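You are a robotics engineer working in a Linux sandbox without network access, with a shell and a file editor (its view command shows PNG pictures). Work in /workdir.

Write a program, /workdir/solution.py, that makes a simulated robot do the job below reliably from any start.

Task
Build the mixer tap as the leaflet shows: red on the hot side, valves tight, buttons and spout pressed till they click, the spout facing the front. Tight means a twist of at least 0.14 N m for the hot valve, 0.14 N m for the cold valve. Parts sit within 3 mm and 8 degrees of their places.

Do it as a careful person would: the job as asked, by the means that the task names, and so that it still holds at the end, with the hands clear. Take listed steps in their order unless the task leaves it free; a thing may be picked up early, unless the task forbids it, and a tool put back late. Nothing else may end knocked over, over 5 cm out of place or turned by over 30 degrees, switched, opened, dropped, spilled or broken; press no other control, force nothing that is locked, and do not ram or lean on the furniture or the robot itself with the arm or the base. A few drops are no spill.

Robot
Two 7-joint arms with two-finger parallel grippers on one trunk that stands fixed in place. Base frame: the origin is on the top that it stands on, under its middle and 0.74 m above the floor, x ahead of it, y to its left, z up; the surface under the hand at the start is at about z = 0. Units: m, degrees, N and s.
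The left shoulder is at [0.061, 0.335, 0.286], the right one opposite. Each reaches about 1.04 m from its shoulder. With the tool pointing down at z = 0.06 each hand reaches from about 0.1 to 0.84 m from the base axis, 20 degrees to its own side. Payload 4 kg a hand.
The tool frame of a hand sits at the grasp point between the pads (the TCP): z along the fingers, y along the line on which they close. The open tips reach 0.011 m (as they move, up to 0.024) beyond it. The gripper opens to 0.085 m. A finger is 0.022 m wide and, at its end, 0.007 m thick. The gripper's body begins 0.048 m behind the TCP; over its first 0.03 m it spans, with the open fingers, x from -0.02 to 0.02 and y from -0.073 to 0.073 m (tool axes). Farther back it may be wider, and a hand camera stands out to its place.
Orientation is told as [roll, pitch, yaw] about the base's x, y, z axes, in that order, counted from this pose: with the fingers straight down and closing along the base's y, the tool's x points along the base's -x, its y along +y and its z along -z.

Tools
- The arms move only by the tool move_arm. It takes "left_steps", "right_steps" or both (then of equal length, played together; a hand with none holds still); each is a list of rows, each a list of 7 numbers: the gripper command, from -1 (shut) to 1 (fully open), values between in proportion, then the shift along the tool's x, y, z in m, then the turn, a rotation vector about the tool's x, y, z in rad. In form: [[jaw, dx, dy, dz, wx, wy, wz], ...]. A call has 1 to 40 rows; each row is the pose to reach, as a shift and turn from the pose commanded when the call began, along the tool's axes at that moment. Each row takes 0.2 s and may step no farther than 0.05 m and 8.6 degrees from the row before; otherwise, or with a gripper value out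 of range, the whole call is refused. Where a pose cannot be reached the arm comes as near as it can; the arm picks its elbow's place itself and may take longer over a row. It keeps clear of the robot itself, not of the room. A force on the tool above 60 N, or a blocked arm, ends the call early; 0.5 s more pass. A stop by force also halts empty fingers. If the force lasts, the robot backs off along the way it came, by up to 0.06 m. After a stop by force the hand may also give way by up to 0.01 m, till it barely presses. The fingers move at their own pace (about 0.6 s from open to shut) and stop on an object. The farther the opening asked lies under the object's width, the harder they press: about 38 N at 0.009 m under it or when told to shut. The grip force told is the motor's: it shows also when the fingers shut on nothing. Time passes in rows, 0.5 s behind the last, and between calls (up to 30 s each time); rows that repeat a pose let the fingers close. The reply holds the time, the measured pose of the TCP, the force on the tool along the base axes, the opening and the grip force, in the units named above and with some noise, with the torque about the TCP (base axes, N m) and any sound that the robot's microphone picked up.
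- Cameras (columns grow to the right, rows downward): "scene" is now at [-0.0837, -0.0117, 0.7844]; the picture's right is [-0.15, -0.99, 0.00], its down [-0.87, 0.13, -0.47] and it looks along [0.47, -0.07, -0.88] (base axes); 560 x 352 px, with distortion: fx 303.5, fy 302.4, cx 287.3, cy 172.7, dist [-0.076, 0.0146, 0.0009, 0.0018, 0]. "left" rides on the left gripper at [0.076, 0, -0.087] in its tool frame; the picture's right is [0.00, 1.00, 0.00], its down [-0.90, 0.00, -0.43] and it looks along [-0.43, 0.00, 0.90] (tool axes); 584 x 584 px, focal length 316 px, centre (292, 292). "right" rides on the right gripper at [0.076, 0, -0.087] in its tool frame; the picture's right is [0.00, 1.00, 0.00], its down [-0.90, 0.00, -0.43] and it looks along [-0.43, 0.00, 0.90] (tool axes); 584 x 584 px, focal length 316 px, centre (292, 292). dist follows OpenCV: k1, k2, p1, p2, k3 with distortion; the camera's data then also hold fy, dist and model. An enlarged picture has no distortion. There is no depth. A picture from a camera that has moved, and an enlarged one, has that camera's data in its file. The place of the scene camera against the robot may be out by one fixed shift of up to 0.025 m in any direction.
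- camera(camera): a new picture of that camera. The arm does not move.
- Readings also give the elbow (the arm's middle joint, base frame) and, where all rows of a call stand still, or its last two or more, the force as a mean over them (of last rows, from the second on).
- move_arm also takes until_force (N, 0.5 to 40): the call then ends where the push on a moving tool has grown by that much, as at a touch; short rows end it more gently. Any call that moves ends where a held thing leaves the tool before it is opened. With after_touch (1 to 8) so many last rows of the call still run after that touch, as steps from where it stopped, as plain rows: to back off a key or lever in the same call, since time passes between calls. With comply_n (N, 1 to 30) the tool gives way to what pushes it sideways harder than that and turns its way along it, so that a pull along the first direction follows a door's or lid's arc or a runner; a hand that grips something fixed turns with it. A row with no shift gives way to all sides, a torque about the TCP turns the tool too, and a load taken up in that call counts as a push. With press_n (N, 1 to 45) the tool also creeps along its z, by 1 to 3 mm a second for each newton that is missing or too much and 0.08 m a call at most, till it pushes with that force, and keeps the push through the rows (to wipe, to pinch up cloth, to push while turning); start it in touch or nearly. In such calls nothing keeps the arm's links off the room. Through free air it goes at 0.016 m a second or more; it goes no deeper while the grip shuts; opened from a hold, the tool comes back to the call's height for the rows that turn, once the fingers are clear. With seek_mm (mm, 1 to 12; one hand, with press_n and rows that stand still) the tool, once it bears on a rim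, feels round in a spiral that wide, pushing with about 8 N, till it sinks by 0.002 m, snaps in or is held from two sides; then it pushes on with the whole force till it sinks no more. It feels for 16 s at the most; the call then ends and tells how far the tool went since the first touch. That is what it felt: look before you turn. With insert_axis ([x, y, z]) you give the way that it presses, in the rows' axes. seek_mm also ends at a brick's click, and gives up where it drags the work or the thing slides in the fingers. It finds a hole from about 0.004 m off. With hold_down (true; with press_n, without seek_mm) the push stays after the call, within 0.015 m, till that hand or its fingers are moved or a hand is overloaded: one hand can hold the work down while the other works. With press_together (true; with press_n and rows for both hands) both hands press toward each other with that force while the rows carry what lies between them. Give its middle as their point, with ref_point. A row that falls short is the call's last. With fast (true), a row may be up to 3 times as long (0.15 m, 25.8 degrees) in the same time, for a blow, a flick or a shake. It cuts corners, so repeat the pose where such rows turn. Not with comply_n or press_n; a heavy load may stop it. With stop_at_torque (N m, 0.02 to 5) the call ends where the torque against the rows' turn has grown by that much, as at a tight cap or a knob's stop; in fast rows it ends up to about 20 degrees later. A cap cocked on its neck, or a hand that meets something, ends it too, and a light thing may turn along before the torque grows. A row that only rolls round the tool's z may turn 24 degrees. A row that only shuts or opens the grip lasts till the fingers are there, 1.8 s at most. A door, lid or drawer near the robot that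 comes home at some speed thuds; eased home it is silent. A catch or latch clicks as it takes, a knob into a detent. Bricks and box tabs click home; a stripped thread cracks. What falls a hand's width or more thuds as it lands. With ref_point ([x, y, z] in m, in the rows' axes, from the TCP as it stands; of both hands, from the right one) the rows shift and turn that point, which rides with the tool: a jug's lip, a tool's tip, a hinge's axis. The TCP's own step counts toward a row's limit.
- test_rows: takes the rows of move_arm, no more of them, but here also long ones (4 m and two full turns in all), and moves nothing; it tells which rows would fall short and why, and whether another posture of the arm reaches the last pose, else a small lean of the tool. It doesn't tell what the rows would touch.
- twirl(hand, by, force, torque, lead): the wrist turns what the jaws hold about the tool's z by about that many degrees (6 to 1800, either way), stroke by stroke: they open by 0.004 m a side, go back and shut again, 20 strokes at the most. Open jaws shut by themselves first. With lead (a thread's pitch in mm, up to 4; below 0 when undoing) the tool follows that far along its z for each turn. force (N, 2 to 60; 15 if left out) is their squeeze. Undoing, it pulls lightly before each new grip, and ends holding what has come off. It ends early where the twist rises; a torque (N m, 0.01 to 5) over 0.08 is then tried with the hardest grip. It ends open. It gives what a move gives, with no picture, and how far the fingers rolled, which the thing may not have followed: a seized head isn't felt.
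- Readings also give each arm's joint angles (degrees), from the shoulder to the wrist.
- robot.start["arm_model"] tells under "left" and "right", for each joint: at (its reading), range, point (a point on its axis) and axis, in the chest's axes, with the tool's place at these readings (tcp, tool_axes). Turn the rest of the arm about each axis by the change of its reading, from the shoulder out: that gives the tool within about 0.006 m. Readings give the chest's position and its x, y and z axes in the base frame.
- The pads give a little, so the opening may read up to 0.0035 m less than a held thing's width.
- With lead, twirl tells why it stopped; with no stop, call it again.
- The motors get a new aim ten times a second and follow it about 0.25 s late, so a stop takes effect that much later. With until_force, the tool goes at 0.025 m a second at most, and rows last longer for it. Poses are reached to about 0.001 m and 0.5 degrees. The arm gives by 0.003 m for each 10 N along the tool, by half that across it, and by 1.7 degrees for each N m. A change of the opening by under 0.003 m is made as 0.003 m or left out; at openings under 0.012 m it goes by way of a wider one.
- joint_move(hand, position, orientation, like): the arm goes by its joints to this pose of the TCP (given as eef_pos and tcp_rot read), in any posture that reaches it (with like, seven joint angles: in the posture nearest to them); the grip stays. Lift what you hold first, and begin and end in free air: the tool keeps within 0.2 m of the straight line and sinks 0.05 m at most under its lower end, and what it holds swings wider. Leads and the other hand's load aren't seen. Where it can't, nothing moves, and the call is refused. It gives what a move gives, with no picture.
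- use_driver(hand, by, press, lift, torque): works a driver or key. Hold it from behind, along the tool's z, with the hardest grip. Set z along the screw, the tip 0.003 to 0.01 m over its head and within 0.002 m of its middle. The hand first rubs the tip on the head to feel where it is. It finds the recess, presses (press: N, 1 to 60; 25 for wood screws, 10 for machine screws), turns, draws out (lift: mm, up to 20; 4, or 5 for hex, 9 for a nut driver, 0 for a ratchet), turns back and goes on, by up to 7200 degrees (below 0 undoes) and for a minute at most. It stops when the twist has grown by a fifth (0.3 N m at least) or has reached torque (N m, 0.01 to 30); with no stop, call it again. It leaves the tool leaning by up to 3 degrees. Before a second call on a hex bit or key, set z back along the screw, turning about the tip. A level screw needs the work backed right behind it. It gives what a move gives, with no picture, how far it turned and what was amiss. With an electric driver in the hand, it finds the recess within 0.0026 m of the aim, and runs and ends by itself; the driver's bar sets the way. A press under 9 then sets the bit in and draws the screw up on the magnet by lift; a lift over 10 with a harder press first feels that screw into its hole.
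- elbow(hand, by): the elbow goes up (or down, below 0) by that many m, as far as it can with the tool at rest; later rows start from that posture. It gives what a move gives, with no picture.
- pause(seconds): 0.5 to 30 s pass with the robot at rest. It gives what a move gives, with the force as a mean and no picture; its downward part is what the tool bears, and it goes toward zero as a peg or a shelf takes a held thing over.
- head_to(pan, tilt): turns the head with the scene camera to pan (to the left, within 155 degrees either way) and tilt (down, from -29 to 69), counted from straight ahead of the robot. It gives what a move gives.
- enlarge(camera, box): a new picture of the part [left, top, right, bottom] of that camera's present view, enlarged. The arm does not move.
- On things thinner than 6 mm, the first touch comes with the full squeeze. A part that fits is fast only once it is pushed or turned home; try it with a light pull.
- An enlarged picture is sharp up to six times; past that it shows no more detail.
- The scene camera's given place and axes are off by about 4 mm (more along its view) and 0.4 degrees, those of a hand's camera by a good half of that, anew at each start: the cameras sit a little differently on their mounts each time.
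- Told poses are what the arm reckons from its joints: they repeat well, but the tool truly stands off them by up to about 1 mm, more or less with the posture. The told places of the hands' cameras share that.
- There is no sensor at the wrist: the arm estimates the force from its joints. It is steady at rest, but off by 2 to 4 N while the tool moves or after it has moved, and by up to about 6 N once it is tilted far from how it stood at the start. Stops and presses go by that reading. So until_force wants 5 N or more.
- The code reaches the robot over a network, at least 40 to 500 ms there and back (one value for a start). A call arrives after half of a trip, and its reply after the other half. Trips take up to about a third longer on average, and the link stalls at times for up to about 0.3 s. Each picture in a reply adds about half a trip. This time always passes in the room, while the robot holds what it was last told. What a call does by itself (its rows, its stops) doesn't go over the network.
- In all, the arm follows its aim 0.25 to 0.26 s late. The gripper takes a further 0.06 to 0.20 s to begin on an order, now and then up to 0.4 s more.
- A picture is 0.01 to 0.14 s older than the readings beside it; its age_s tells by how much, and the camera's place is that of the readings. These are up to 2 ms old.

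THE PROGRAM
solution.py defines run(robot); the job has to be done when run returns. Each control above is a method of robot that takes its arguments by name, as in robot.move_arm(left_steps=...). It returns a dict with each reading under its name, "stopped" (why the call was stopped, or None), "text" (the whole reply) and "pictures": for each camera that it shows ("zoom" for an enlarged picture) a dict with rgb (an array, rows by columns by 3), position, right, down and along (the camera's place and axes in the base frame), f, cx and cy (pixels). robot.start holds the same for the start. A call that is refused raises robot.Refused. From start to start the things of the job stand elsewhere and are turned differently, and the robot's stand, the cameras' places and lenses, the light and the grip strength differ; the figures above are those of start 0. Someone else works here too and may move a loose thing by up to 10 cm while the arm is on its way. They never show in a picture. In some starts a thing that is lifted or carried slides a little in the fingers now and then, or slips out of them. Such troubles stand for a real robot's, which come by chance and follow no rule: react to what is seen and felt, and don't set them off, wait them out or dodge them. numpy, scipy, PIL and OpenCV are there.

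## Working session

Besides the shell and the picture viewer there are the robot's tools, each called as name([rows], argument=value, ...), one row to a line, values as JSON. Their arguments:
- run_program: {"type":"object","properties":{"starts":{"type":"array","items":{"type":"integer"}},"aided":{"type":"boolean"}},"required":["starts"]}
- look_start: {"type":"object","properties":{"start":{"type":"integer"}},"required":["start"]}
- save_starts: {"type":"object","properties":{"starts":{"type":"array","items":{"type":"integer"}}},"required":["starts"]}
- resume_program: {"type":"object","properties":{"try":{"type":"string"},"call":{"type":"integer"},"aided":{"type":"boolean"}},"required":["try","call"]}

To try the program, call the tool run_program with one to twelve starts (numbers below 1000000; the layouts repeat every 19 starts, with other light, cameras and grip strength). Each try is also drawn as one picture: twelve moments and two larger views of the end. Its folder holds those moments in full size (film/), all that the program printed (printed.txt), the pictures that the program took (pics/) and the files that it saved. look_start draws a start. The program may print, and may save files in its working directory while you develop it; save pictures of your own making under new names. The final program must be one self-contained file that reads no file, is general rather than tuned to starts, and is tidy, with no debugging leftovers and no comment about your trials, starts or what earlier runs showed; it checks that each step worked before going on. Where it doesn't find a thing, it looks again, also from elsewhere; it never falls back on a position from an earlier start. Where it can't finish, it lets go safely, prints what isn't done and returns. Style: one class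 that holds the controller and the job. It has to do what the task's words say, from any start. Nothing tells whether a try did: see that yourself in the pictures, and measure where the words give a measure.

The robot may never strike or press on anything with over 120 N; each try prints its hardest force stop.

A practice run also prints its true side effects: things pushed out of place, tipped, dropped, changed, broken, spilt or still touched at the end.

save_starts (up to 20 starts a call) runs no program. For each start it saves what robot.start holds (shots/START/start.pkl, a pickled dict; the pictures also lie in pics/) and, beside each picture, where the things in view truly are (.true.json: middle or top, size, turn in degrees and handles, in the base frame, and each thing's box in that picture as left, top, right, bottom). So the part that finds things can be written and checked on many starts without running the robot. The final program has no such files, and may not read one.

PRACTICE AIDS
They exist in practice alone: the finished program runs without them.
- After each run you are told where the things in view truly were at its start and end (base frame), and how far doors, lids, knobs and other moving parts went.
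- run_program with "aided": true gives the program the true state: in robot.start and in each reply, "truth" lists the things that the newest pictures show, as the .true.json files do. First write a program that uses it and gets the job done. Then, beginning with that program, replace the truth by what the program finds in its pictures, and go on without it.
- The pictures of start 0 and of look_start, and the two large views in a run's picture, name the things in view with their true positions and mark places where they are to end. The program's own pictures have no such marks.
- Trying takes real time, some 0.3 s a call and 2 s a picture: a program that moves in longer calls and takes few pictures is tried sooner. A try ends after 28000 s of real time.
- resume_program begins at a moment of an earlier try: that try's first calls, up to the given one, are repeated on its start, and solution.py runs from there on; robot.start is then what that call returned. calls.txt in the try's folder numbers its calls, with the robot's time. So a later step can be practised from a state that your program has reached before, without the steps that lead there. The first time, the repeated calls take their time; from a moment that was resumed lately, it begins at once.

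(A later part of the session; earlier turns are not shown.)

```bash
cd /workdir; cat src/p2.py
```

```text
# ------------------------------------------------------------------------------------- sight

def make_view(rgb, focal, centre, camera, opening=None):
    """A picture without distortion. The opening is that of the fingers in a hand's picture."""
    return Record(rgb=rgb, focal=focal, centre=np.array(centre), camera=camera, opening=opening, fields={})


def pixels(view, seen):
    """The pixels of points that are given in the camera's frame."""
    return view.centre + view.focal * seen[..., :2] / np.maximum(seen[..., 2:], 1e-3)


def project(view, points):
    return pixels(view, (points - view.camera[:3, 3]) @ view.camera[:3, :3])


def at_height(view, pixel, z):
    """The points at height z that these pixels show."""
    ray = (pixel - view.centre) / view.focal @ view.camera[:3, :2].T + view.camera[:3, 2]
    return view.camera[:3, 3] + ray * (z - view.camera[2, 3]) / np.minimum(ray[..., 2:], -1e-3)


def magnification(view, point):
    """Pixels per metre at a point."""
    return view.focal / ((point - view.camera[:3, 3]) @ view.camera[:3, 2])


def sample(image, pixel):
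    count = pixel.size // 2
    grid = np.zeros((count // 1024 * 1024 + 1024, 2), np.float32)
    grid[:count] = pixel.reshape(-1, 2) - 0.5
    values = cv2.remap(image, grid.reshape(-1, 1024, 2), None, cv2.INTER_LINEAR)
    return values.reshape(len(grid), -1)[:count].reshape(*pixel.shape[:-1], -1)


def cropped(view, point, radius, cell):
    """The part of a view round a point, with pixels no finer than cell."""
    scale, size = magnification(view, point), np.array(view.rgb.shape[1::-1])
    middle, shrink = project(view, point), min(1, 1 / (cell * scale))
    low = np.clip(middle - 1.25 * radius * scale, 0, size - 40).astype(int)
    high = np.clip(middle + 1.25 * radius * scale, low + 40, size).astype(int)
    rgb = cv2.resize(view.rgb[low[1]:high[1], low[0]:high[0]], None, fx=shrink, fy=shrink,
                     interpolation=cv2.INTER_AREA)
    return make_view(rgb, view.focal * shrink, (view.centre - low) * shrink, view.camera, view.opening)


def stitched(tiles):
    """One view out of several enlarged ones that were taken from the same place."""
    focal, size = tiles[0].focal, np.array(tiles[0].rgb.shape[1::-1])
    low = np.min([-t.centre / t.focal for t in tiles], 0) * focal
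    high = np.max([(size - t.centre) / t.focal for t in tiles], 0) * focal
    width, height = (int(n) for n in high - low)
    total = np.zeros((height, width, 4), np.float32)
    for tile in tiles:
        feather = np.outer(*(np.bartlett(n + 2)[1:-1] ** 2 for n in tile.rgb.shape[:2]))[..., None]
        scale = focal / tile.focal
        warp = np.c_[scale * np.eye(2), (0.5 - tile.centre) * scale - low - 0.5]
        total += cv2.warpAffine(np.dstack([tile.rgb * feather, feather]).astype(np.float32), warp, (width, height))
    rgb = (total[..., :3] / np.maximum(total[..., 3:], 1e-20)).round().astype(np.uint8)
    return make_view(rgb, focal, -low, tiles[0].camera, tiles[0].opening)


def edge_field(view, blur=0.0):
    """The edges of a view as vectors of twice their angle, about 1 long whatever their contrast."""
    if 'sharp' not in view.fields:
        image = cv2.GaussianBlur(16 * np.sqrt(view.rgb.astype(np.float32) + 4), (0, 0), 0.8)
        gx, gy = cv2.Scharr(image, -1, 1, 0) / 32, cv2.Scharr(image, -1, 0, 1) / 32
        xx, yy, xy = (np.einsum('ijk,ijk->ij', a, b) for a, b in ((gx, gx), (gy, gy), (gx, gy)))
        energy = xx + yy
        level = cv2.GaussianBlur(energy, (0, 0), 2.0) + 0.3 * energy + 3 * np.median(energy[::3, ::3]) + 1
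        view.fields['sharp'] = np.dstack([(xx - yy) / level, 2 * xy / level])
    octave = round(2 * np.log2(max(blur, 0.5)))
    if octave <= -2:
        return view.fields['sharp']
    if octave not in view.fields:
        gain = np.float32(np.sqrt(1 + 2.0 ** octave))
        view.fields[octave] = cv2.GaussianBlur(view.fields['sharp'], (0, 0), 2 ** (octave / 2)) * gain
    return view.fields[octave]


def doubled(normals):
    return np.c_[normals[:, 0] ** 2 - normals[:, 1] ** 2, 2 * normals[:, 0] * normals[:, 1]]


VOXEL = 0.0005


def make_shape(pieces, loops=(), gap=0.002):
    """The edges of a thing made of turned pieces, and of closed loops of straight edges.

    A piece is a profile and its pose. The profile's corners run anticlockwise; each is radius and
    height in mm, then optionally the weight of its rim and that of the outline of the next side.
    """
    rims, sides, hull, profiles = [], [], [], []
    for corners, pose in pieces:
        table = np.array([(corner + (1, 1))[:4] for corner in corners], float)
        profile = table[:, :2] / 1000
        runs = np.roll(profile, -1, 0) - profile
        normals = unit(runs[:, ::-1] * [1, -1])
        origin, (x, y, z) = pose[:3, 3], pose[:3, :3].T
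        profiles.append((profile, origin, z))
        for i, (radius, height) in enumerate(profile):
            angles = np.linspace(0, 2 * np.pi, max(12, int(2 * np.pi * radius / gap)), endpoint=False)[:, None]
            out = np.cos(angles) * x + np.sin(angles) * y
            hull.append(origin + radius * out + height * z)
            if radius > 0 and table[i, 2] > 0:
                bisector = unit(normals[i] + normals[i - 1])
                rims.append(np.c_[hull[-1], np.cross(z, out), bisector[0] * out + bisector[1] * z,
                                  np.full(len(out), table[i, 2])])
            count = int(norm(runs[i]) / gap + 0.4)
            if normals[i, 0] > 0.1 and table[i, 3] > 0:
                sides += [np.r_[profile[i] + runs[i] * (k + 0.5) / count, normals[i], table[i, 3], origin, x, y, z]
                          for k in range(count)]
    for loop in loops:
        loop = np.array(loop) / 1000
        for a, b in zip(loop, np.roll(loop, -1, 0)):
            rims.append([np.r_[p, unit(b - a), 0, 0, 1, 1] for p in np.linspace(a, b, int(norm(b - a) / gap / 2))])
    hull = np.concatenate(hull)
    low = hull.min(0) - 0.002
    solid = np.zeros(((hull.max(0) + 0.002 - low) / VOXEL).astype(int) + 1, bool)
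    for profile, origin, axis in profiles:
        fill_turned(solid, low, profile, origin, axis)
    return Record(rims=np.concatenate(rims), sides=np.reshape(sides, (-1, 17)), low=low, solid=solid,
                  hull=hull[::max(1, len(hull) // 150)], middle=(hull.min(0) + hull.max(0)) / 2, sketches={})


def fill_turned(solid, low, profile, origin, axis):
    """Marks the voxels that lie inside one turned piece."""
    (radius, top), bottom = profile.max(0), profile[:, 1].min() - 0.001
    section = np.zeros((int((top - bottom) * 1e4) + 20, int(radius * 1e4) + 20), np.uint8)
    cv2.fillPoly(section, [np.round((profile - [0, bottom]) * 1e4).astype(np.int32)], 1)
    ends, pad = origin + np.outer([bottom, top], axis), radius * np.sqrt(1.0001 - axis ** 2)
    first = np.maximum((ends.min(0) - pad - low) / VOXEL, 0).astype(int)
    last = np.minimum((ends.max(0) + pad - low) / VOXEL + 1, solid.shape).astype(int)
    grid = np.ix_(*[(low[k] + (np.arange(first[k], last[k]) + 0.5) * VOXEL - origin[k]).astype(np.float32)
                    for k in range(3)])
    z = sum(g * np.float32(a) for g, a in zip(grid, axis))
    r = np.sqrt(np.maximum(sum(g * g for g in grid) - z * z, 0))
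    solid[tuple(map(slice, first, last))] |= section[
        np.clip(((z - np.float32(bottom)) * 1e4).astype(np.int16), 0, len(section) - 1),
        np.minimum((r * 1e4).astype(np.int16), section.shape[1] - 1)] > 0


def self_hidden(shape, points, eye):
    steps = np.arange(0.0005, 0.06, 0.0012)[:, None]
    cells = (((points - shape.low)[:, None] + unit(eye - points)[:, None] * steps) / VOXEL).astype(np.int32)
    return shape.solid.ravel()[np.ravel_multi_index(np.moveaxis(cells, -1, 0), shape.solid.shape, 'clip')].any(1)


def edges_from(shape, eye):
    """The rims and outlines that an eye sees: rows of point, tangent, outward normal and weight."""
    r, height, out, up, weight = shape.sides[:, :5].T[..., None]
    origin, x, y, z = np.split(shape.sides[:, 5:], 4, 1)
    ex, ey, ez = (((eye - origin) * axis).sum(1, keepdims=True) for axis in (x, y, z))
    cosine = (out * r - up * (ez - height)) / (out * np.hypot(ex, ey) + 1e-9)
    edges = [shape.rims]
    for side in (1, -1):
        angle = np.arctan2(ey, ex) + side * np.arccos(np.clip(cosine, -1, 1))
        e = np.cos(angle) * x + np.sin(angle) * y
        rows = np.c_[origin + r * e + height * z, out * z - up * e, out * e + up * z, weight]
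        edges.append(rows[abs(cosine[:, 0]) < 0.97])
    edges = np.concatenate(edges)
    return edges[~self_hidden(shape, edges[:, :3] + 0.0006 * edges[:, 6:9], eye)]


def sketch_from(shape, eye):
    """A thinned-out edges_from that is kept for all eyes in about that direction."""
    key = (*np.round(6 * unit(eye - shape.middle)), norm(eye) < 0.45)
    if key not in shape.sketches:
        edges = edges_from(shape, shape.middle + unit(np.array(key[:3])) * (0.2 if key[3] else 0.8))
        shape.sketches[key] = edges[::len(edges) // 130 + 1].astype(np.float32)
    return shape.sketches[key]


def outline(shape, view, seen_pose, edges_of=edges_from):
    """Where the edges of a shape, posed in the camera's frame, fall in a view."""
    rotation, position = seen_pose[:3, :3], seen_pose[:3, 3]
    edges = edges_of(shape, -position @ rotation)
    seen = edges[:, :3] @ rotation.T + position
    pixel, scale = pixels(view, seen), view.focal / seen[:, 2]
    tangent = 1e4 * (pixels(view, seen + 1e-4 * edges[:, 3:6] @ rotation.T) - pixel)
    length = np.hypot(*tangent.T) + 1e-9
    weight = edges[:, 9] * np.minimum(length / scale, 1)
    keep = (pixel > 3).all(1) & (pixel < np.array(view.rgb.shape[1::-1]) - 3).all(1) & (weight > 0.05)
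    if view.opening is not None:
        keep &= ~behind_fingers(seen, view.opening)
    return Record(points=edges[keep, :3], pixel=pixel[keep], weight=weight[keep], scale=scale[keep],
                  normal=(tangent[:, ::-1] * [1, -1] / length[:, None])[keep], total=weight.sum())


def support(shape, view, seen_pose):
    """How well a view bears out the edges of a posed shape: 0 by chance, near 1 at best."""
    line = outline(shape, view, seen_pose)
    if len(line.pixel) < 12:
        return 0.0
    found = sample(edge_field(view, 0.0002 * line.scale.mean()), line.pixel)
    agreement = np.minimum((found * doubled(line.normal)).sum(1), 1)
    return float(agreement @ line.weight / max(line.weight.sum(), 0.5 * line.total))


def align(shape, views, seen_pose, spread, widths):
    """The numbers x with which seen_pose(x, view) lays the shape's edges best on those of the views.

    spread tells how far each number may lie from 0; widths (mm) narrow the search round by round.
    """
    spread = np.asarray(spread, float)
    x, steps = np.zeros(len(spread)), np.linspace(-3, 3, 31)
    for width in np.array(widths) / 1000:
        slopes, profiles, weights = [], [], []
        for view in views:
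            line = outline(shape, view, seen_pose(x, view))
            if len(line.pixel) < 8:
                continue
            nudged = pixels(view, moved(np.array([seen_pose(x + d, view) for d in 1e-5 * np.eye(len(x))]), line.points))
            slopes.append((((nudged - line.pixel) * line.normal).sum(2) * 1e5 / line.scale / width).T)
            across = line.pixel[:, None] + (line.normal * line.scale[:, None] * width)[:, None] * steps[:, None]
            found = sample(edge_field(view, 0.15 * width * line.scale.mean()), across)
            profiles.append(np.maximum((found * doubled(line.normal)[:, None]).sum(2), 0) ** 2)
            weights.append(line.weight)
        if not slopes:
            break
        slopes, profiles, weights = map(np.concatenate, (slopes, profiles, weights))
        change = np.zeros(len(x))
        for sigma in (1.2, 1, 0.8, 0.7, 0.6, 0.5, 0.45, 0.4, 0.4, 0.4):
            votes = profiles * np.exp(-0.5 * ((steps - (slopes @ change)[:, None]) / sigma) ** 2)
            mass = votes.sum(1)
            pull = slopes.T * (0.1 * weights * mass / (mass + 0.3) / sigma ** 2)
            change = np.linalg.solve(pull @ slopes + np.diag(spread ** -2),
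                                     pull @ (votes @ steps / (mass + 1e-9)) - x / spread ** 2)
        x = x + change
    return x


def fit(shape, views, pose, spread, widths=(2, 1.2, 0.7, 0.35), axes=np.eye(4)):
    """Refines a pose; spread is that of its shift and its turn (rad) along the given axes.

    Gives the pose and its support in each view.
    """
    pivot = axes.copy()
    pivot[:3, 3] = moved(pose, shape.middle)[0]
    local = inv(pivot) @ pose
    seen_pivot = {id(view): inv(view.camera) @ pivot for view in views}
    x = align(shape, views, lambda x, view: seen_pivot[id(view)] @ as_pose(x) @ local, spread, widths)
    pose = pivot @ as_pose(x) @ local
    return pose, [support(shape, view, inv(view.camera) @ pose) for view in views]


def slide_over(shape, view, poses, reach):
    """Slides each pose over a view by up to reach. Gives the best place of each and its score."""
    middles = moved(poses, shape.middle)[:, 0]
    span = 2 * int(reach * magnification(view, middles[0]) / 2 + 1)
    field = np.pad(edge_field(view, 1.4), ((span, span), (span, span), (0, 0)))
    flat, stride = field.view(np.complex64).ravel(), field.shape[1]
    slides = np.mgrid[-span:span + 1:2, -span:span + 1:2].reshape(2, -1).T
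    poses, scores = poses.copy(), np.zeros(len(poses))
    for i, seen_pose in enumerate(inv(view.camera) @ poses):
        line = outline(shape, view, seen_pose, sketch_from)
        cells = (line.pixel.astype(int) + span) @ [1, stride]
        pattern = (doubled(line.normal) @ [1, -1j] * line.weight).astype(np.complex64)
        match = (pattern @ flat[cells[:, None] + slides @ [1, stride]]).real
        scores[i] = match.max() / max(line.weight.sum(), 0.7 * line.total)
        poses[i, :3, 3] += at_height(view, project(view, middles[i]) + slides[match.argmax()], middles[i, 2]) - middles[i]
    return poses, scores


def busy_spots(view, z):
    """Places at height z where edges of many directions crowd, the busiest first."""
    scale = magnification(view, at_height(view, np.array(view.rgb.shape[1::-1]) / 2, z))
    field = edge_field(view)
    smooth = cv2.GaussianBlur(np.dstack([field, norm(field, axis=2)]), (0, 0), 0.009 * scale)
    crowd = smooth[..., 2] - norm(smooth[..., :2], axis=2)
    peaks = (crowd == ndimage.maximum_filter(crowd, int(0.02 * scale))) & (crowd > 1.3 * np.median(crowd))
    return at_height(view, np.argwhere(peaks)[np.argsort(-crowd[peaks]), ::-1] + 0.5, z)


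def hue_at(view, points):
    """'red', 'blue' or None, as most of these points look."""
    if len(points) < 3:
        return None
    red, green, blue = np.log(sample(view.rgb, project(view, points)) + 8.0).T
    if np.median(red - green) > 0.42:
        return 'red'
    return 'blue' if np.median(blue - green) > 0.3 else None


def is_wood(rgb):
    """Tells the warm table top from the board, the paper and the walls."""
    warmth = np.log(rgb[..., 0] + 8.0) - np.log(rgb[..., 2] + 8.0)
    return warmth > np.percentile(warmth, 90) - 0.35
```

```bash
cd /workdir; cat src/p3.py
```

```text
# ------------------------------------------------------------------------ the tap and its bench
# The bench frame lies on the table under the middle of the tap body, with the front toward -x.
# A part's frame lies in the middle of its foot, with z up along its axis.

HERE = np.eye(4)
SEAT_SPAN = 0.076
BOARD_MIDDLE, BOARD_SIZE = 0.06, (0.26, 0.68)
SIDE_WALL, BACK_WALL, FRONT_EDGE = 0.595, 0.43, -0.365
LEAFLET_FOOT, LEAFLET_SLOPE, LEAFLET_WIDTH, LEAFLET_TOP = 0.205, 54, 0.42, 0.27
# Blocks that stand on the table, as middle x and y, half sizes and top: board, body, plate, cradle.
BLOCKS = np.array([(60, 0, 130, 340, 12), (0, 0, 45, 125, 38), (0, 0, 28, 104, 48),
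                   (90.5, 94, 17, 4, 20), (90.5, 23, 17, 4, 20), (135, -34, 4, 17, 20)]) / 1000


def upright(x, y, *steps):
    """Cylinders on one upright axis, each given as radius, foot and top in mm."""
    return [(x, y, foot, x, y, top, radius) for radius, foot, top in steps]


POSTS = np.array(upright(0, 0, (16, 0, 78)) + [
    post for side in (-1, 1) for post in
    upright(0, 76 * side, (18.3, 0, 66), (11, 0, 68.8)) + upright(-25, 185 * side, (15, 0, 21), (11, 0, 25))
    + upright(50, 185 * side, (12.5, 0, 28.5)) + upright(60, 275 * side, (4, 0, 24))]) / 1000

SEAT = [(8.5, 46, 0), (19, 46, 0), (19, 64.5), (17.5, 66), (11, 66, 0.7), (11, 68.3, 0.7), (10.5, 68.8, 0.7),
        (9, 68.8), (8.5, 68.3)]
SOCKET = [(8.5, 46, 0), (16, 46, 0), (16, 76.8), (14.8, 78), (9.7, 78), (8.5, 76.8)]
WASHER = [(11.5, 0), (17, 0), (17, 4), (11.5, 4)]
VALVE = [(0, 0), (7, 0, 0.5), (8, 1, 0.5), (8, 14.5, 0.5), (14.5, 14.5, 0), (15, 15), (15, 17.5), (14, 18, 0, 0),
         (14, 32, 0, 0), (13.75, 32), (13.75, 34.3), (13, 35), (4, 35, 0.5), (4, 62, 0.5), (3, 63, 0.5), (0, 63)]
COVER = [(19.7, 0), (23.5, 0), (23.5, 3.8), (21.8, 6), (21.8, 35, 0), (21, 38, 0), (18.7, 40.3), (18.7, 41.3),
         (16.5, 42), (12, 47), (5.2, 47), (5.2, 44, 0.5), (19.7, 36, 0)]
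HUB = [(5.7, 0), (9.8, 0), (11, 1.2), (11, 16.8), (9.8, 18), (5.7, 18), (4.5, 16.8), (4.5, 1.2)]
SPOKE = [(0, 10), (4.2, 10, 0), (3.3, 19, 0), (5, 22, 0), (5.5, 24.5, 0), (5, 26.5, 0), (3.5, 28.5, 0.5), (0, 28.5)]
BUTTON = [(4.2, 0), (9.9, 0, 0.5), (10.5, 0.6), (10.5, 6.3), (9.6, 7, 0.7, 0), (9.6, 8.6, 0, 0), (10.5, 8.8),
          (10.5, 10.2), (8.3, 12), (0, 12), (0, 6), (4.2, 6, 0)]
RING = [(17, 0), (24, 0), (24, 8), (19.5, 14), (17, 14)]
RISER = [(0, 0), (7, 0), (8, 1), (8, 6), (8, 8.5), (8, 13.5), (8, 16), (8, 22, 0.5), (12.5, 22, 0.5), (13.5, 23),
         (13.5, 27), (12.5, 28), (10, 28, 0.5), (10, 135, 0), (0, 135)]
OUTLET = [(0, 0), (10.5, 0), (11.5, 1), (11.5, 18), (0, 18)]
BEND = [(0, -6.5), (10, -6.5, 0), (10, 6.5, 0), (0, 6.5)]

BOSSES = [(SOCKET, HERE), (SEAT, shift(y=SEAT_SPAN)), (SEAT, shift(y=-SEAT_SPAN))]
SPOKES = [(SPOKE, shift(z=0.0115) @ turn('z', a) @ turn('y', 90)) for a in (0, 90, 180, 270)]
ARC = [(BEND, shift(-0.045, 0, 0.135) @ turn('y', -a) @ shift(0.045)) for a in np.arange(7.5, 180, 15)]
SPOUT = [(RISER, HERE), (OUTLET, shift(-0.09, 0, 0.112))] + ARC

BODY = make_shape(BOSSES)
BENCH = make_shape(BOSSES, [[(x + dx * a, y + dy * b, top) for a, b in ((-1, -1), (1, -1), (1, 1), (-1, 1))]
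                            for x, y, dx, dy, top in 1000 * BLOCKS[:2]], gap=0.003)
BOSS = {0: make_shape([(SOCKET, HERE)]), 1: make_shape([(SEAT, HERE)])}
DOTS = {side: np.array([(-35.6 + x, 91.5 * side + y, 38) for x, y in product((-2, 0, 2), repeat=2)]) / 1000
        for side in (-1, 1)}

LEANS = (0, 10, 20, 32, 45, 55, 65, 80, 90, 115, 125, 135)


def grips(spins, width, height, depths, leans=LEANS, shifts=(0,), cost=0):
    """Ways to hold a part, each with the tool's pose in the part's frame.

    The jaws close across the part's axis, at the given height and spin. The fingers lean from that
    axis, reach past it by one of the depths, and may be shifted sideways (all in mm).
    """
    return [Record(width=width / 1000, lean=lean,
                   cost=cost + 1.5 * min(abs(lean), 90) + 25 * depths.index(depth) + 3 * abs(aside),
                   tool=(turn('z', spin) @ shift(z=height / 1000) @ turn('y', lean) @ DOWN
                         @ shift(aside / 1000, 0, depth / 1000 - tip_reach(width / 1000))))
            for spin, lean, depth, aside in product(spins, sorted({*leans, *(-a for a in leans)}), depths, shifts)
            if lean or not aside]


def make_kind(name, pieces, solids, holds, home, entry, tilts, spins=(0,), period=15, tint=None, **traits):
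    """A kind of part.

    home and entry are the heights of its foot when it sits, and where it first meets the tap. It may
    rest at the tilts and spins given, and looks the same after a spin by period. tint is radius and
    height of a coloured ring on it.
    """
    shape = make_shape(pieces)
    size = norm(shape.hull - shape.middle, axis=1).max()
    cell = float(np.clip(size / 30, 0.0006, 0.002))
    rests = [turn('z', heading) @ turn('y', tilt) @ turn('z', spin) for tilt, spin in product(tilts, spins)
             for heading in np.linspace(0, 360, int(1.3 * np.sin(np.radians(tilt)) * size / cell * 0.7 + 1), False)]
    ring = None if tint is None else moved(turn('z', np.arange(0, 360, 20)), np.array([tint[0], 0, tint[1]]) / 1000)[:, 0]
    traits = {'aligned': False, 'fastening': None, 'flat': False, 'slack': 0.002, 'anchor': shape.middle, **traits}
    return Record(name=name, shape=shape, size=size, cell=cell, solids=np.array(solids) / 1000, rests=np.array(rests),
                  grips=holds, home=home / 1000, entry=entry / 1000, period=period, tint=ring, **traits)


ASIDE = (0, -6, 6)
KINDS = {kind.name: kind for kind in (
    make_kind('washer', [(WASHER, HERE)], upright(0, 0, (17, 0, 4)),
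              grips([0], 34, 2, (1.6, 1, 0.4), LEANS[:4], ASIDE), 66, 68.8, (0, 20, 40, 60),
              tint=(14.3, 4), flat=True, slack=0.0013),
    make_kind('valve', [(VALVE, HERE)], upright(0, 0, (8, 0, 15), (15.5, 14.5, 35), (4, 35, 63)),
              grips([0, 60, 120], 27.5, 26, (6, 3), LEANS[:9]), 61, 70, (0, 72, 90, 108),
              period=180, tint=(13.75, 33.5), fastening='thread', slack=0.003),
    make_kind('cover', [(COVER, HERE)], upright(0, 0, (23.5, 0, 6), (21.8, 6, 42), (14, 42, 47)),
              grips([0], 47, 28, (10, 5)), 48, 119.5, (0, 15, 30, 45, 90, 180)),
    make_kind('handle', [(HUB, HERE)] + SPOKES,
              upright(0, 0, (11, 0, 18)) + [(-28.5, 0, 11.5, 28.5, 0, 11.5, 5.5), (0, -28.5, 11.5, 0, 28.5, 11.5, 5.5)],
              grips([45], 36, 11.5, (8.5, 5), LEANS[:2]) + grips([0], 57, 11.5, (7, 4), LEANS, ASIDE, cost=30),
              95, 119.5, (0, 15, 30, 45, 150, 180), range(0, 90, 15), period=90, aligned=True, flat=True),
    make_kind('button', [(BUTTON, HERE)], upright(0, 0, (10.5, 0, 12)),
              grips([0], 21, 6, (4.2, 2.5), LEANS, ASIDE), 114, 119.5, (0, 25, 90, 180),
              tint=(9.6, 11), fastening='snap', flat=True, slack=0.003),
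    make_kind('ring', [(RING, HERE)], upright(0, 0, (24, 0, 14)),
              grips([0], 48, 6, (4, 2.5), LEANS, ASIDE), 48, 78, (0, 15, 30, 45, 160, 180), flat=True),
    make_kind('spout', SPOUT,
              upright(0, 0, (8, 0, 22), (13.5, 22, 28), (10, 28, 135)) + upright(-90, 0, (11.5, 112, 135))
              + [(*1000 * moved(pose, np.array([[0, 0, -0.007], [0, 0, 0.007]])).ravel(), 10) for _, pose in ARC],
              grips([-90, 90], 20, 83, (12, 8), (32, 40, 50, 65, 90)), 56, 78, (90,), (-90, 90),
              period=360, aligned=True, fastening='snap', slack=0.004, anchor=np.array([0, 0, 0.018])))}
```

```bash
cd /workdir; cat src/p4.py
```

```text
# ----------------------------------------------------------------------------------- the job

TOUCH = 7            # N of push that count as a touch
TIGHT = 0.3          # N m: well over the twist asked for, as the wrist feels it only roughly
THREAD_PITCH = 1.5   # mm
THREAD_TRAVEL = 0.0045
STAND_OFF = 0.05     # how far the open hand waits behind a grasp
CONVINCING = 0.42    # support from which a part counts as seen


class TapBuilder:
    """Drives the two arms and the cameras, and builds the tap with them."""

    def __init__(self, robot):
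        self.robot = robot
        self.readings = robot.start
        self.lenses = robot.start['pictures']
        self.mounts = {camera: HERE for camera in ('scene', *HANDS)}
        self.jaws = {hand: FULLY_OPEN for hand in HANDS}
        self.parked = set()
        self.hand = 'left'
        self.held = None
        self.clicked = False
        self.bench = None
        self.bench_for = {}
        self.leaflet = 0.0
        self.hot_side = None
        self.parts = []
        self.steps = []

    # ---- controls and readings

    def call(self, control, **arguments):
        reply = getattr(self.robot, control)(**arguments)
        self.readings = {**self.readings, **reply}
        sounds = [line for line in reply['text'].splitlines() if line.startswith('heard')]
        self.clicked |= any('snap' in sound or 'click' in sound for sound in sounds)
        if self.held and ('left the tool' in (reply['stopped'] or '') or self.opening() < 0.003):
            self.held = None
            raise RuntimeError('it slipped out of the fingers')
        return reply

    def tool(self, hand=None):
        hand = hand or self.hand
        pose = shift(*self.readings[hand + '_eef_pos'])
        pose[:3, :3] = Rotation.from_euler('xyz', self.readings[hand + '_tcp_rot'], degrees=True).as_matrix()
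        return pose @ DOWN

    def joints(self, hand=None):
        return np.array(self.readings[(hand or self.hand) + '_joint angles'], float)

    def opening(self, hand=None):
        return self.readings[(hand or self.hand) + '_opening']

    def play(self, steps, **options):
        """Moves the working hand through these shifts and turns. Tells why it stopped, if it did."""
        jaw = float(np.clip(2 * self.jaws[self.hand] / FULLY_OPEN - 1, -1, 1))
        self.parked.discard(self.hand)
        rows = [[jaw, *map(float, step)] for step in steps]
        return self.call('move_arm', **{self.hand + '_steps': rows}, **options)['stopped']

    def set_jaws(self, opening):
        if abs(opening - self.jaws[self.hand]) > 0.001:
            self.jaws[self.hand] = opening
            self.play(np.zeros((1, 6)))

    def slide(self, goal, stride=0.03, rest=0, **options):
        """Moves the tool straight to a pose. Tells why it stopped, if it did."""
        way = as_step(inv(self.tool()) @ goal)
        count = int(min(max(norm(way[:3]) / stride, np.degrees(norm(way[3:])) / 7) + 1, 38))
        stopped = self.play([way * min(k / count, 1) for k in range(1, count + rest + 1)], **options)
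        if not options and (stopped or apart(self.tool(), goal)[0] > 0.008):
            raise RuntimeError(f'the arm did not get there ({stopped})')
        return stopped

    def settle(self, goal):
        """Slides to a pose, and takes out what error remains."""
        self.slide(goal, 0.02, rest=2)
        distance, angle = apart(self.tool(), goal)
        if distance > 0.0004 or angle > 0.6:
            self.slide(goal, rest=1)

    def feel(self, goal, force=TOUCH):
        """Creeps to a pose, or as far as a touch. Tells whether it touched."""
        return bool(self.slide(goal, 0.003, until_force=force))

    # ---- keeping clear of things

    def floor(self, points):
        """The height of what lies under these points: table, board or tap body."""
        local = moved(inv(self.bench), points)[..., None, :2]
        return ((abs(local - BLOCKS[:, :2]) < BLOCKS[:, 2:4]).all(-1) * BLOCKS[:, 4]).max(-1)

    def things(self, without=None):
        """Cylinders round the posts of the bench and round the parts."""
        return np.concatenate([moved_cylinders(self.bench, POSTS)] + [
            moved_cylinders(part.pose, part.kind.solids) for part in self.parts if part is not without])

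    def clearance(self, hand, centres, radii, without=None):
        """The least gap between a group of spheres (the last axis of groups) and anything around."""
        other = 'left' if hand == 'right' else 'right'
        shoulder, elbow, wrist, tool = (link[:3, 3] for link in links(other, self.joints(other)))
        cylinders = np.r_[TRUNK, [np.r_[a + 0.05 * unit(a - b), b + 0.03 * unit(b - a), radius] for a, b, radius in
                                  ((shoulder, elbow, 0.06), (elbow, wrist, 0.06), (wrist, tool, 0.095))]]
        gaps = centres[..., 2]
        if self.bench is not None:
            cylinders = np.r_[cylinders, self.things(without)]
            x, y, z = np.moveaxis(moved(inv(self.bench), centres), -1, 0)
            slope = np.radians(LEAFLET_SLOPE)
            leaflet = np.maximum(np.maximum((LEAFLET_FOOT - x) * np.sin(slope) + z * np.cos(slope), z - LEAFLET_TOP),
                                 abs(y - self.leaflet) - LEAFLET_WIDTH / 2 - 0.02)
            gaps = np.min([z, SIDE_WALL - 0.01 - abs(y), BACK_WALL - 0.01 - x, leaflet] + [
                np.maximum(np.maximum(abs(x - bx) - dx, abs(y - by) - dy), z - top) for bx, by, dx, dy, top in BLOCKS], 0)
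        points = centres.reshape(-1, 3)
        ends = cylinders[:, :6].reshape(-1, 2, 3)
        near = ((ends.min(1) < points.max(0) + 0.18) & (ends.max(1) > points.min(0) - 0.18)).all(1)
        return (np.minimum(gaps, cylinder_gaps(centres, cylinders[near])) - radii).min(-1)

    def headroom(self, part, pose):
        """How far a part has to rise from this pose to be clear above its neighbours."""
        hull, things = moved(pose, part.kind.shape.hull), self.things(part)
        near = norm(things[:, None, 3:5] - hull[:, :2], axis=2).min(1) < 0.05 + things[:, 6]
        return max(np.max(things[near][:, [2, 5]], initial=0) - hull[:, 2].min() + 0.02, 0.04)

    def workable(self, hand, stations, without=None):
        """Which of several courses the hand can follow, each through (tool poses, opening) stations.

        Gives the indices of these courses, and for each its joint angles at the first station and
        their strain, posture by posture.
        """
        index = np.flatnonzero(stations[0][0][:, 2, 2] < 0.1)
        for tools, opening in stations[::-1]:
            if len(index):
                centres, radii = hand_spheres(opening)
                index = index[self.clearance(hand, moved(tools[index], centres), radii, without) > 0.0001]
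        if not len(index):
            return index, np.zeros((0, 7)), np.zeros(0)
        joints, strain = map(np.array, zip(*(postures(hand, tools[index]) for tools, _ in stations)))
        strain = np.where(abs(joints - joints[0])[..., 4:].max((0, -1)) < 75, strain.max(0), np.inf)
        course, posture = np.nonzero(np.isfinite(strain))
        if len(course):
            free = self.clearance(hand, *arm_spheres(hand, joints[:, course, posture][[0, -1]])).min(0) > 0
            course, posture = course[free], posture[free]
        return index[course], joints[0, course, posture], strain[course, posture]

    def margin_on(self, route):
        """By how much a route through these joint angles keeps more clearance than it needs."""
        path = np.concatenate([np.linspace(a, b, int(abs(b - a).max() / 3) + 2) for a, b in zip(route, route[1:])])
        tools = links(self.hand, path)[3]
        tools[:, :3, 3] += np.linspace(self.tool()[:3, 3] - tools[0, :3, 3], 0, len(path))
        centres, radii = hand_spheres(self.opening())
        if self.held:
            load = moved(self.held.in_hand, self.held.part.kind.shape.hull)
            centres, radii = np.r_[centres, load], np.r_[radii, np.full(len(load), 0.003)]
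        gaps = np.minimum(self.clearance(self.hand, moved(tools, centres), radii, self.held and self.held.part),
                          self.clearance(self.hand, *arm_spheres(self.hand, path)) + 0.015)
        return gaps.min() - min(0.015, gaps[0] - 0.003, gaps[-1] - 0.003)

    def routes_to(self, goal):
        """Routes from the present joint angles to others: straight, raised at its ends, or past the rest pose."""
        def nearest(tool, joints):
            options, strain = (a[0] for a in postures(self.hand, tool[None]))
            cost = abs(options - joints).max(1) + 0.2 * strain
            return [options[cost.argmin()]] if np.isfinite(cost.min()) else []

        def raised(joints, rise):
            return nearest(shift(z=rise) @ links(self.hand, joints)[3], joints) if rise else []

        start = self.joints()
        for first, last in sorted(product((0, 0.05, 0.1, 0.18), repeat=2), key=lambda r: sum(r) + 0.1 * all(r)):
            yield [start, *raised(start, first), *raised(goal, last), goal]
        for rise in (0, 0.1):
            yield [start, *raised(start, rise), *nearest(self.rest_pose(), goal), *raised(goal, rise), goal]

    def travel(self, tool, joints):
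        """Takes the working hand through free air to a pose, in the posture given."""
        distance, angle = apart(self.tool(), tool)
        if distance < 0.02 and angle < 15 and abs(joints - self.joints()).max() < 30:
            self.slide(tool, rest=1)
            return
        route = next((route for route in self.routes_to(joints) if self.margin_on(route) >= 0), None)
        if route is None:
            raise RuntimeError('there is no free way for the arm')
        stops = [q for a, b in zip(route, route[1:]) for q in np.linspace(a, b, int(abs(b - a).max() / 110) + 2)[1:]]
        self.parked.discard(self.hand)
        for stop in stops:
            pose = tool if stop is stops[-1] else links(self.hand, stop)[3]
            orientation = Rotation.from_matrix((pose @ DOWN)[:3, :3]).as_euler('xyz', degrees=True)
            try:
                reply = self.call('joint_move', hand=self.hand, position=pose[:3, 3].tolist(),
                                  orientation=orientation.tolist(), like=stop.tolist())
            except self.robot.Refused:
                self.slide(pose)
            else:
                if reply['stopped']:
                    raise RuntimeError(reply['stopped'])

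    def reach(self, tools, costs=0):
        """Travels to the handiest of these tool poses."""
        index, joints, strain = self.workable(self.hand, [(tools, self.opening())])
        if not len(index):
            raise RuntimeError('that is out of reach')
        best = (abs(joints - self.joints()).max(1) + strain + (np.zeros(len(tools)) + costs)[index]).argmin()
        self.travel(tools[index[best]], joints[best])

    def rest_pose(self):
        side = HANDS[self.hand]
        return shift(0.38, 0.36 * side, 0.36) @ turn('z', 90 * side) @ DOWN

    def park(self, *hands):
        for hand in sorted(set(hands) - self.parked, key=lambda hand: hand != self.hand):
            self.hand = hand
            self.reach(self.rest_pose()[None])
            self.parked.add(hand)

    def work_with(self, hand):
        self.park(*set(HANDS) - {hand})
        self.hand = hand

    def hand_near(self, point):
        return 'left' if point[1] > self.bench[1, 3] / 2 else 'right'

    # ---- looking

    def enlarged(self, camera, box):
        picture = self.call('enlarge', camera=camera, box=[int(edge) for edge in box])['pictures']['zoom']
        told = np.eye(4)
        told[:3] = np.c_[picture['right'], picture['down'], picture['along'], picture['position']]
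        return make_view(picture['rgb'], picture['f'], (picture['cx'], picture['cy']), told @ self.mounts[camera],
                         self.opening(camera) if camera in HANDS else None)

    def mosaic(self, camera, low, high, zoom):
        """A sharp view of the part of a camera's picture between two corners."""
        size = np.array(self.lenses[camera]['rgb'].shape[1::-1])
        tile = size // zoom
        low = np.clip(low, 0, size - tile)
        last = np.clip(high - tile, low, size - tile)
        counts = np.ceil((last - low) / (tile - 12)).astype(int) + 1
        return stitched([self.enlarged(camera, (x, y, x + tile[0], y + tile[1]))
                         for x, y in product(*(np.linspace(*span).astype(int) for span in zip(low, last, counts)))])

    def box_round(self, point, radius):
        """The box in the working hand's picture round a point, or None if it is not well in view."""
        lens = self.lenses[self.hand]
        view = make_view(None, lens['f'], (lens['cx'], lens['cy']), self.tool() @ HAND_CAMERA)
        middle, size = project(view, point), min(lens['rgb'].shape[:2])
        half = int(np.clip(1.15 * radius * magnification(view, point), size / 12 + 1, size / 2))
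        if (abs(middle - size / 2) > 0.45 * size).any():
            return None
        middle = np.clip(middle, half, size - half).astype(int)
        return np.r_[middle - half, middle + half]

    def close_up(self, point, radius):
        box = self.box_round(point, radius)
        if box is None:
            raise RuntimeError('it is out of the picture')
        return self.enlarged(self.hand, box)

    def aim_at(self, point, radius, earlier=()):
        """Brings the hand camera to bear on a point, from another side than the earlier views."""
        ray = np.array([-0.22, 0, 0.975])
        tools, costs = [], []
        for yaw, pitch, roll, far in product(range(0, 360, 30), (-35, 0, 25), (-30, 0, 30), (0, 0.07)):
            tool = turn('z', yaw) @ turn('y', pitch) @ turn('x', roll) @ DOWN
            sight = tool[:3, :3] @ ray
            tool[:3, 3] = point - (0.14 + 1.4 * radius + far) * sight - tool[:3, :3] @ HAND_CAMERA[:3, 3]
            alike = max([sight @ unit(point - view.camera[:3, 3]) for view in earlier], default=0)
            tools.append(tool)
            costs.append(0.8 * (abs(pitch) + abs(roll)) + 400 * far + 2000 * max(alike - 0.87, 0))
        self.reach(np.array(tools), costs)
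        self.call('pause', seconds=0.5)

    # ---- finding the bench

    def find_bench(self):
        """Finds the board, the body and the leaflet roughly, with the scene camera."""
        self.park(*HANDS)
        self.call('head_to', pan=0, tilt=62)
        self.call('pause', seconds=0.5)
        view = self.enlarged('scene', (0, 0, *self.lenses['scene']['rgb'].shape[1::-1]))
        cell = 0.005
        grid = np.moveaxis(np.mgrid[-0.05:0.8:cell, -0.7:0.7:cell, 0.012:0.013][..., 0], 0, -1)
        wood = is_wood(sample(view.rgb, project(view, grid))).astype(float)
        inner, outer = (ndimage.uniform_filter(wood, (np.add(BOARD_SIZE, rim) / cell).astype(int)) for rim in (0, 0.06))
        x, y, _ = grid[np.unravel_index((outer - inner).argmax(), wood.shape)]
        guesses = shift(x, y) @ turn('z', np.arange(-20, 21, 2)) @ shift(-BOARD_MIDDLE)
        poses, scores = slide_over(BENCH, view, guesses, 0.04)
        pose, (seen,) = fit(BENCH, [view], poses[scores.argmax()], [0.02] * 3 + [0.003, 0.003, 0.03], (8, 5, 3, 2))
        if seen < 0.3:
            raise RuntimeError('the board is not to be seen')
        self.bench = shift(*pose[:2, 3]) @ turn('z', np.degrees(np.arctan2(pose[1, 0], pose[0, 0])))
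        across = np.arange(-0.5, 0.5, cell)
        paper = ~is_wood(sample(view.rgb, project(view, moved(pose, np.c_[0 * across + 0.26, across, 0 * across + 0.02]))))
        self.leaflet = across[ndimage.uniform_filter1d(paper * 1.0, int(LEAFLET_WIDTH / cell), mode='constant').argmax()]
        return view, pose

    def calibrate(self, hand):
        """Finds how this hand's camera sits on its mount, and the body as this arm reckons it."""
        self.work_with(hand)
        side, views = HANDS[hand], []
        self.mounts[hand] = HERE
        for y, z, yaw in ((0.06, 0.25, 90), (0.05, 0.16, 15), (0.07, 0.16, 165), (0, 0.25, 165)):
            self.reach((self.bench @ shift(0, side * y, z) @ turn('z', side * yaw) @ DOWN)[None])
            self.call('pause', seconds=0.5)
            middle = moved(self.bench, np.array([0, side * 0.035, 0.065]))[0]
            views.append(self.close_up(middle, 0.075 if views else 0.12))
            if len(views) == 1:
                (pose,), _ = slide_over(BODY, cropped(views[0], middle, 0.16, 0.001), self.bench[None], 0.04)
                self.bench, _ = fit(BODY, views, pose, [0.005, 0.005, 1e-4, 1e-5, 1e-5, 0.01], (3, 2, 1))

        def seen_pose(x, view):
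            return inv(view.camera @ as_pose(x)) @ self.bench @ as_pose(np.r_[x[6:9], 0, 0, x[9]])

        x = align(BODY, views, seen_pose, [0.003] * 3 + [0.005] * 3 + [0.004, 0.004, 0.0005, 0.01], (3, 2, 1.5, 1, 0.6, 0.4))
        if min(support(BODY, view, seen_pose(x, view)) for view in views) < CONVINCING:
            raise RuntimeError('the tap body is not to be seen clearly')
        self.mounts[hand] = as_pose(x)
        self.bench = self.bench_for[hand] = self.bench @ as_pose(np.r_[x[6:9], 0, 0, x[9]])
        hues = [hue_at(view, moved(self.bench, DOTS[side])) for view in views]
        if any(hues):
            self.hot_side = side if hues.count('red') > hues.count('blue') else -side

    def get_bearings(self):
        view, bench_in_view = self.find_bench()
        for hand in ('right', 'left'):
            self.calibrate(hand)
        if self.hot_side is None:
            raise RuntimeError('the red and blue dots are not to be seen')
        self.mounts['scene'] = inv(view.camera) @ self.bench @ inv(bench_in_view) @ view.camera @ self.mounts['scene']
        self.mounts['scene'] = inv(view.camera @ inv(self.mounts['scene'])) @ view.camera if False else self.mounts['scene']
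```

View /workdir/start0/pics/000_scene.png

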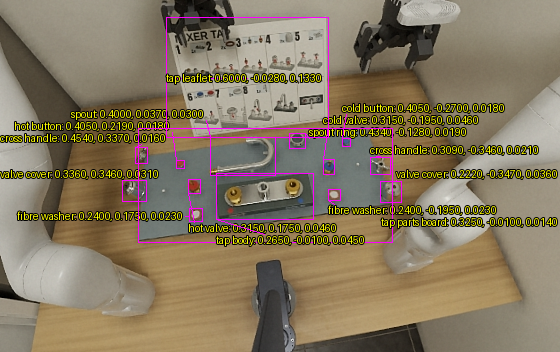

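```bash
cd /workdir; cat dev/tr.py; cat dev/off.py | head -60; cat mont.py; ls runs runs/002_start0/pics | head -80; cat shots/0/*/000_scene.true.json 2>/dev/null | head -50; ls shots/0 shots/0/*
```

```text
import json
def things(s):
    T={}
    for c in ('scene','left','right'):
        t=json.load(open(f'/workdir/shots/{s}/pics/000_{c}.true.json'))
        for x in (t if isinstance(t,list) else t['things']): T[(x['name'],tuple(x['centre']))]=x
    return list(T.values())
exec(open('/workdir/dev/base.py').read())
import sys; sys.path.insert(0,'/workdir')
from mont import mont
from scipy.optimize import least_squares
from scipy import ndimage as ndi
def load(n,delta=None):
    d=json.load(open(n+'.json')); p={k:(np.array(v) if isinstance(v,list) and k!='truth' else v) for k,v in d.items()}
    p['rgb']=cv2.imread(n+'.png')[:,:,::-1].copy()
    return p if delta is None else corr(p,delta)
def corr(p,d):
    A=np.array([p['right'],p['down'],p['along']]); q=dict(p)
    q['position']=p['position']+d[:3]@A
    q['right'],q['down'],q['along']=Rot.from_rotvec(d[3:6]).as_matrix().T@A
    return q
def back(p,u,z):
    d=p['along']+p['right']*(u[0]-p['cx'])/p['f']+p['down']*(u[1]-p['cy'])/p['f']
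    return p['position']+d*(z-p['position'][2])/d[2]
def grads(p,s=0.8):
    if 'g' not in p:
        im=cv2.GaussianBlur(np.sqrt(p['rgb'].astype(np.float32))*16,(0,0),s)
        p['g']=(cv2.Sobel(im,cv2.CV_32F,1,0)/8,cv2.Sobel(im,cv2.CV_32F,0,1)/8)
    return p['g']
def samp(im,u):
    sh=u.shape[:-1]; u=(u.reshape(-1,2)-0.5).astype(np.float32); n=len(u); m=-(-n//1000)*1000
    u=np.concatenate([u,np.zeros((m-n,2),np.float32)]).reshape(-1,1000,2)
    return cv2.remap(im,u,None,cv2.INTER_LINEAR).reshape(m,-1)[:n].reshape(*sh,-1)
def hough(V,c,rs,zs,A=np.eye(3),n=48,g0=4):
    t=np.arange(n)*2*np.pi/n; e=np.cos(t)[:,None]*A[:,0]+np.sin(t)[:,None]*A[:,1]; tg=np.cross(A[:,2],e)
    P=c+rs[None,:,None,None]*e+zs[:,None,None,None]*A[:,2]; S=0
    for p in V:
        gx,gy=grads(p); u=proj(p,P); d=unit(proj(p,P+1e-4*tg)-u)
        g=np.linalg.norm(samp(gx,u)*d[...,1:]-samp(gy,u)*d[...,:1],axis=-1); S=S+(g/(g+g0)).mean(-1)
    return S/len(V)
def peaks(S,rs,zs,k=10):
    m=(S==ndi.maximum_filter(S,5)); i=np.argwhere(m); i=i[np.argsort(-S[m])[:k]]
    return [(round(rs[b]*1e3,2),round(zs[a]*1e3,2),round(float(S[a,b]),2)) for a,b in i]
import sys
from PIL import Image, ImageDraw
def mont(files,out,cols,scale=1.0,labels=None):
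    ims=[Image.open(f).convert('RGB') if isinstance(f,str) else Image.fromarray(f) for f in files]
    w=int(max(i.width for i in ims)*scale);h=int(max(i.height for i in ims)*scale)
    rows=(len(ims)+cols-1)//cols
    M=Image.new('RGB',(w*cols,h*rows))
    for k,i in enumerate(ims):
        i=i.resize((int(i.width*scale),int(i.height*scale)),Image.LANCZOS)
        d=ImageDraw.Draw(i)
        t=labels[k] if labels else (files[k][-28:] if isinstance(files[k],str) else str(k))
        d.rectangle((0,0,6*len(t)+4,12),fill=(0,0,0))
        d.text((2,0),t,fill=(255,255,0))
        M.paste(i,((k%cols)*w,(k//cols)*h))
    M.save(out)
if __name__=='__main__':
    mont(sys.argv[4:],sys.argv[1],int(sys.argv[2]),float(sys.argv[3]))
runs:
002_start0
003_start0
004_start5
005_start11
005_start8
005_start9
006_start11
006_start12
006_start6
006_start8
007_start12
008_start12

runs/002_start0/pics:
000_left.json
000_left.png
000_right.json
000_right.png
000_scene.json
000_scene.png
003_scene.json
003_scene.png
004_zoom.json
004_zoom.png
005_zoom.json
005_zoom.png
006_zoom.json
006_zoom.png
007_zoom.json
007_zoom.png
008_zoom.json
008_zoom.png
009_zoom.json
009_zoom.png
010_zoom.json
010_zoom.png
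013_scene.json
013_scene.png
014_zoom.json
014_zoom.png
015_zoom.json
015_zoom.png
016_zoom.json
016_zoom.png
017_zoom.json
017_zoom.png
020_left.json
020_left.png
021_zoom.json
021_zoom.png
023_left.json
023_left.png
024_zoom.json
024_zoom.png
027_left.json
027_left.png
028_zoom.json
028_zoom.png
030_left.json
030_left.png
031_zoom.json
031_zoom.png
034_left.json
034_left.png
035_zoom.json
035_zoom.png
037_left.json
037_left.png
038_zoom.json
038_zoom.png
041_left.json
041_left.png
042_zoom.json
042_zoom.png
044_left.json
044_left.png
045_zoom.json
045_zoom.png
049_right.json
{"time_s": 0.0, "things": [{"name": "fibre washer", "centre": [0.24, 0.175, 0.023], "size": [0.034, 0.034, 0.004], "yaw": -90.0, "tilt": 0, "foot_top_z": [0.021, 0.025], "box": [189, 208, 202, 221]}, {"name": "valve cover", "centre": [0.336, 0.346, 0.031], "size": [0.047, 0.047, 0.047], "yaw": -148.0, "tilt": 24, "foot_top_z": [-0.004, 0.065], "box": [122, 180, 146, 201]}, {"name": "cross handle", "centre": [0.454, 0.337, 0.016], "size": [0.057, 0.057, 0.018], "yaw": -164.0, "tilt": 45, "foot_top_z": [-0.019, 0.05], "box": [135, 147, 147, 163]}, {"name": "fibre washer", "centre": [0.24, -0.195, 0.023], "size": [0.034, 0.034, 0.004], "yaw": -90.0, "tilt": 0, "foot_top_z": [0.021, 0.025], "box": [328, 189, 340, 200]}, {"name": "valve cover", "centre": [0.222, -0.347, 0.036], "size": [0.047, 0.047, 0.047], "yaw": 136.0, "tilt": 0, "foot_top_z": [0.012, 0.059], "box": [380, 181, 401, 202]}, {"name": "cross handle", "centre": [0.309, -0.346, 0.021], "size": [0.057, 0.057, 0.018], "yaw": -36.0, "tilt": 0, "foot_top_z": [0.012, 0.03], "box": [370, 157, 390, 174]}, {"name": "spout ring", "centre": [0.434, -0.128, 0.019], "size": [0.048, 0.048, 0.014], "yaw": -75.0, "tilt": 0, "foot_top_z": [0.012, 0.026],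 "box": [289, 133, 305, 148]}, {"name": "hot valve", "centre": [0.315, 0.175, 0.046], "size": [0.03, 0.03, 0.063], "yaw": -90.0, "tilt": 0, "foot_top_z": [0.014, 0.077], "box": [188, 179, 200, 193]}, {"name": "hot button", "centre": [0.405, 0.219, 0.018], "size": [0.021, 0.021, 0.012], "yaw": 5.0, "tilt": 0, "foot_top_z": [0.012, 0.024], "box": [176, 160, 184, 168]}, {"name": "cold valve", "centre": [0.315, -0.195, 0.046], "size": [0.03, 0.03, 0.063], "yaw": -90.0, "tilt": 0, "foot_top_z": [0.014, 0.077], "box": [323, 159, 334, 174]}, {"name": "cold button", "centre": [0.405, -0.27, 0.018], "size": [0.021, 0.021, 0.012], "yaw": -90.0, "tilt": 0, "foot_top_z": [0.012, 0.024], "box": [342, 138, 350, 146]}, {"name": "spout", "centre": [0.4, 0.037, 0.03], "size": [0.027, 0.114, 0.19], "yaw": 20.0, "tilt": 90, "foot_top_z": [0.016, 0.044], "box": [210, 137, 275, 175]}, {"name": "tap leaflet", "centre": [0.6, -0.028, 0.133], "size": [0.42, 0.193, 0.265], "yaw": -90.0, "tilt": 0, "foot_top_z": [0.0, 0.265], "box": [166, 17, 328, 137]}, {"name": "tap parts board", "centre": [0.325, -0.01, 0.014], "size": [0.68, 0.26, 0.028], "yaw": -90.0, "tilt": 0, "foot_top_z": [0.0, 0.028], "box": [138, 128, 392, 242]}, {"name": "tap body", "centre": [0.265, -0.01, 0.045], "size": [0.25, 0.09, 0.066], "yaw": -90.0, "tilt": 0, "foot_top_z": [0.012, 0.078], "box": [216, 173, 313, 219]}]}shots/0/start.pkl

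shots/0:
pics
start.pkl

shots/0/pics:
000_left.json
000_left.png
000_left.true.json
000_right.json
000_right.png
000_right.true.json
000_scene.json
000_scene.png
000_scene.true.json
```

```bash
cd /workdir; ls dev; df -h /workdir | tail -1; grep -n "twirl\|press_n\|stop_at_torque\|seek_mm" -r dev/*.py solution.py | cut -c1-230; grep -n "twirl" runs/005_start8/calls.txt | head; grep -n -i "twirl\|rolled\|snap" runs/005_start8/printed.txt | cut -c1-260 | head -20
```

```text
base.py
e1.py
e2.py
e3.py
e4.py
e5.py
e6.py
e7.py
k0.py
mod.py
off.py
tr.py
vis.py
/dev/vda        252G  1.7G   80G   3% /
dev/e3.py:49:        b.up(robot.twirl(hand='left',by=720,force=15,torque=0.2,lead=2)); brief(b,'left','twirl')
dev/e4.py:50:    b.up(robot.twirl(hand='left',by=1500,force=15,torque=0.2,lead=1.5)); brief(b,h,'twirl')
dev/e4.py:62:    b.up(robot.move_arm(left_steps=[[-1,0,0,0,0,0,0]]*8,press_n=25)); brief(b,h,'press')
dev/e4.py:77:    b.up(robot.move_arm(right_steps=[[-1,0,0,0,0,0,0]]*8,press_n=30,seek_mm=4,insert_axis=[float(v) for v in R.T@[0,0,-1]])); brief(b,h,'press'); print('   miss mm',(b.pos(h)-p).round(4)*1e3)
dev/e5.py:53:            b.up(robot.twirl(hand='left',by=1500,force=15,torque=0.2,lead=1.5)); brief(b,h,'twirl'); shot(b,h,np.r_[seat,0.09],0.04,'tw'); tell(b,'',seat)
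dev/e5.py:76:        b.up(robot.move_arm(right_steps=[[-1,0,0,0,0,0,0]]*8,press_n=f,insert_axis=[float(v) for v in R.T@[0,0,-1]])); brief(b,h,'press'); print('   miss mm',(b.pos(h)-p).round(4)*1e3)
39:39 134.5 s twirl
18:twirl l 134.5 [0.3141, 0.1656, 0.1004] [1.0, -0.1, -90.0] F [1.6, 0.2, -1.3] op 0.0412 0.1 J [-17, 45, -76, 129, 59, 55, 173]
19:      ['fingers rolled: 990.0', 'strokes: 6']
46:      ['heard: snap', "stopped in row 7 (left hand): the force on the tool changed by as much as was asked; the commanded pose now lies on the row's line, as far along as th"]
```

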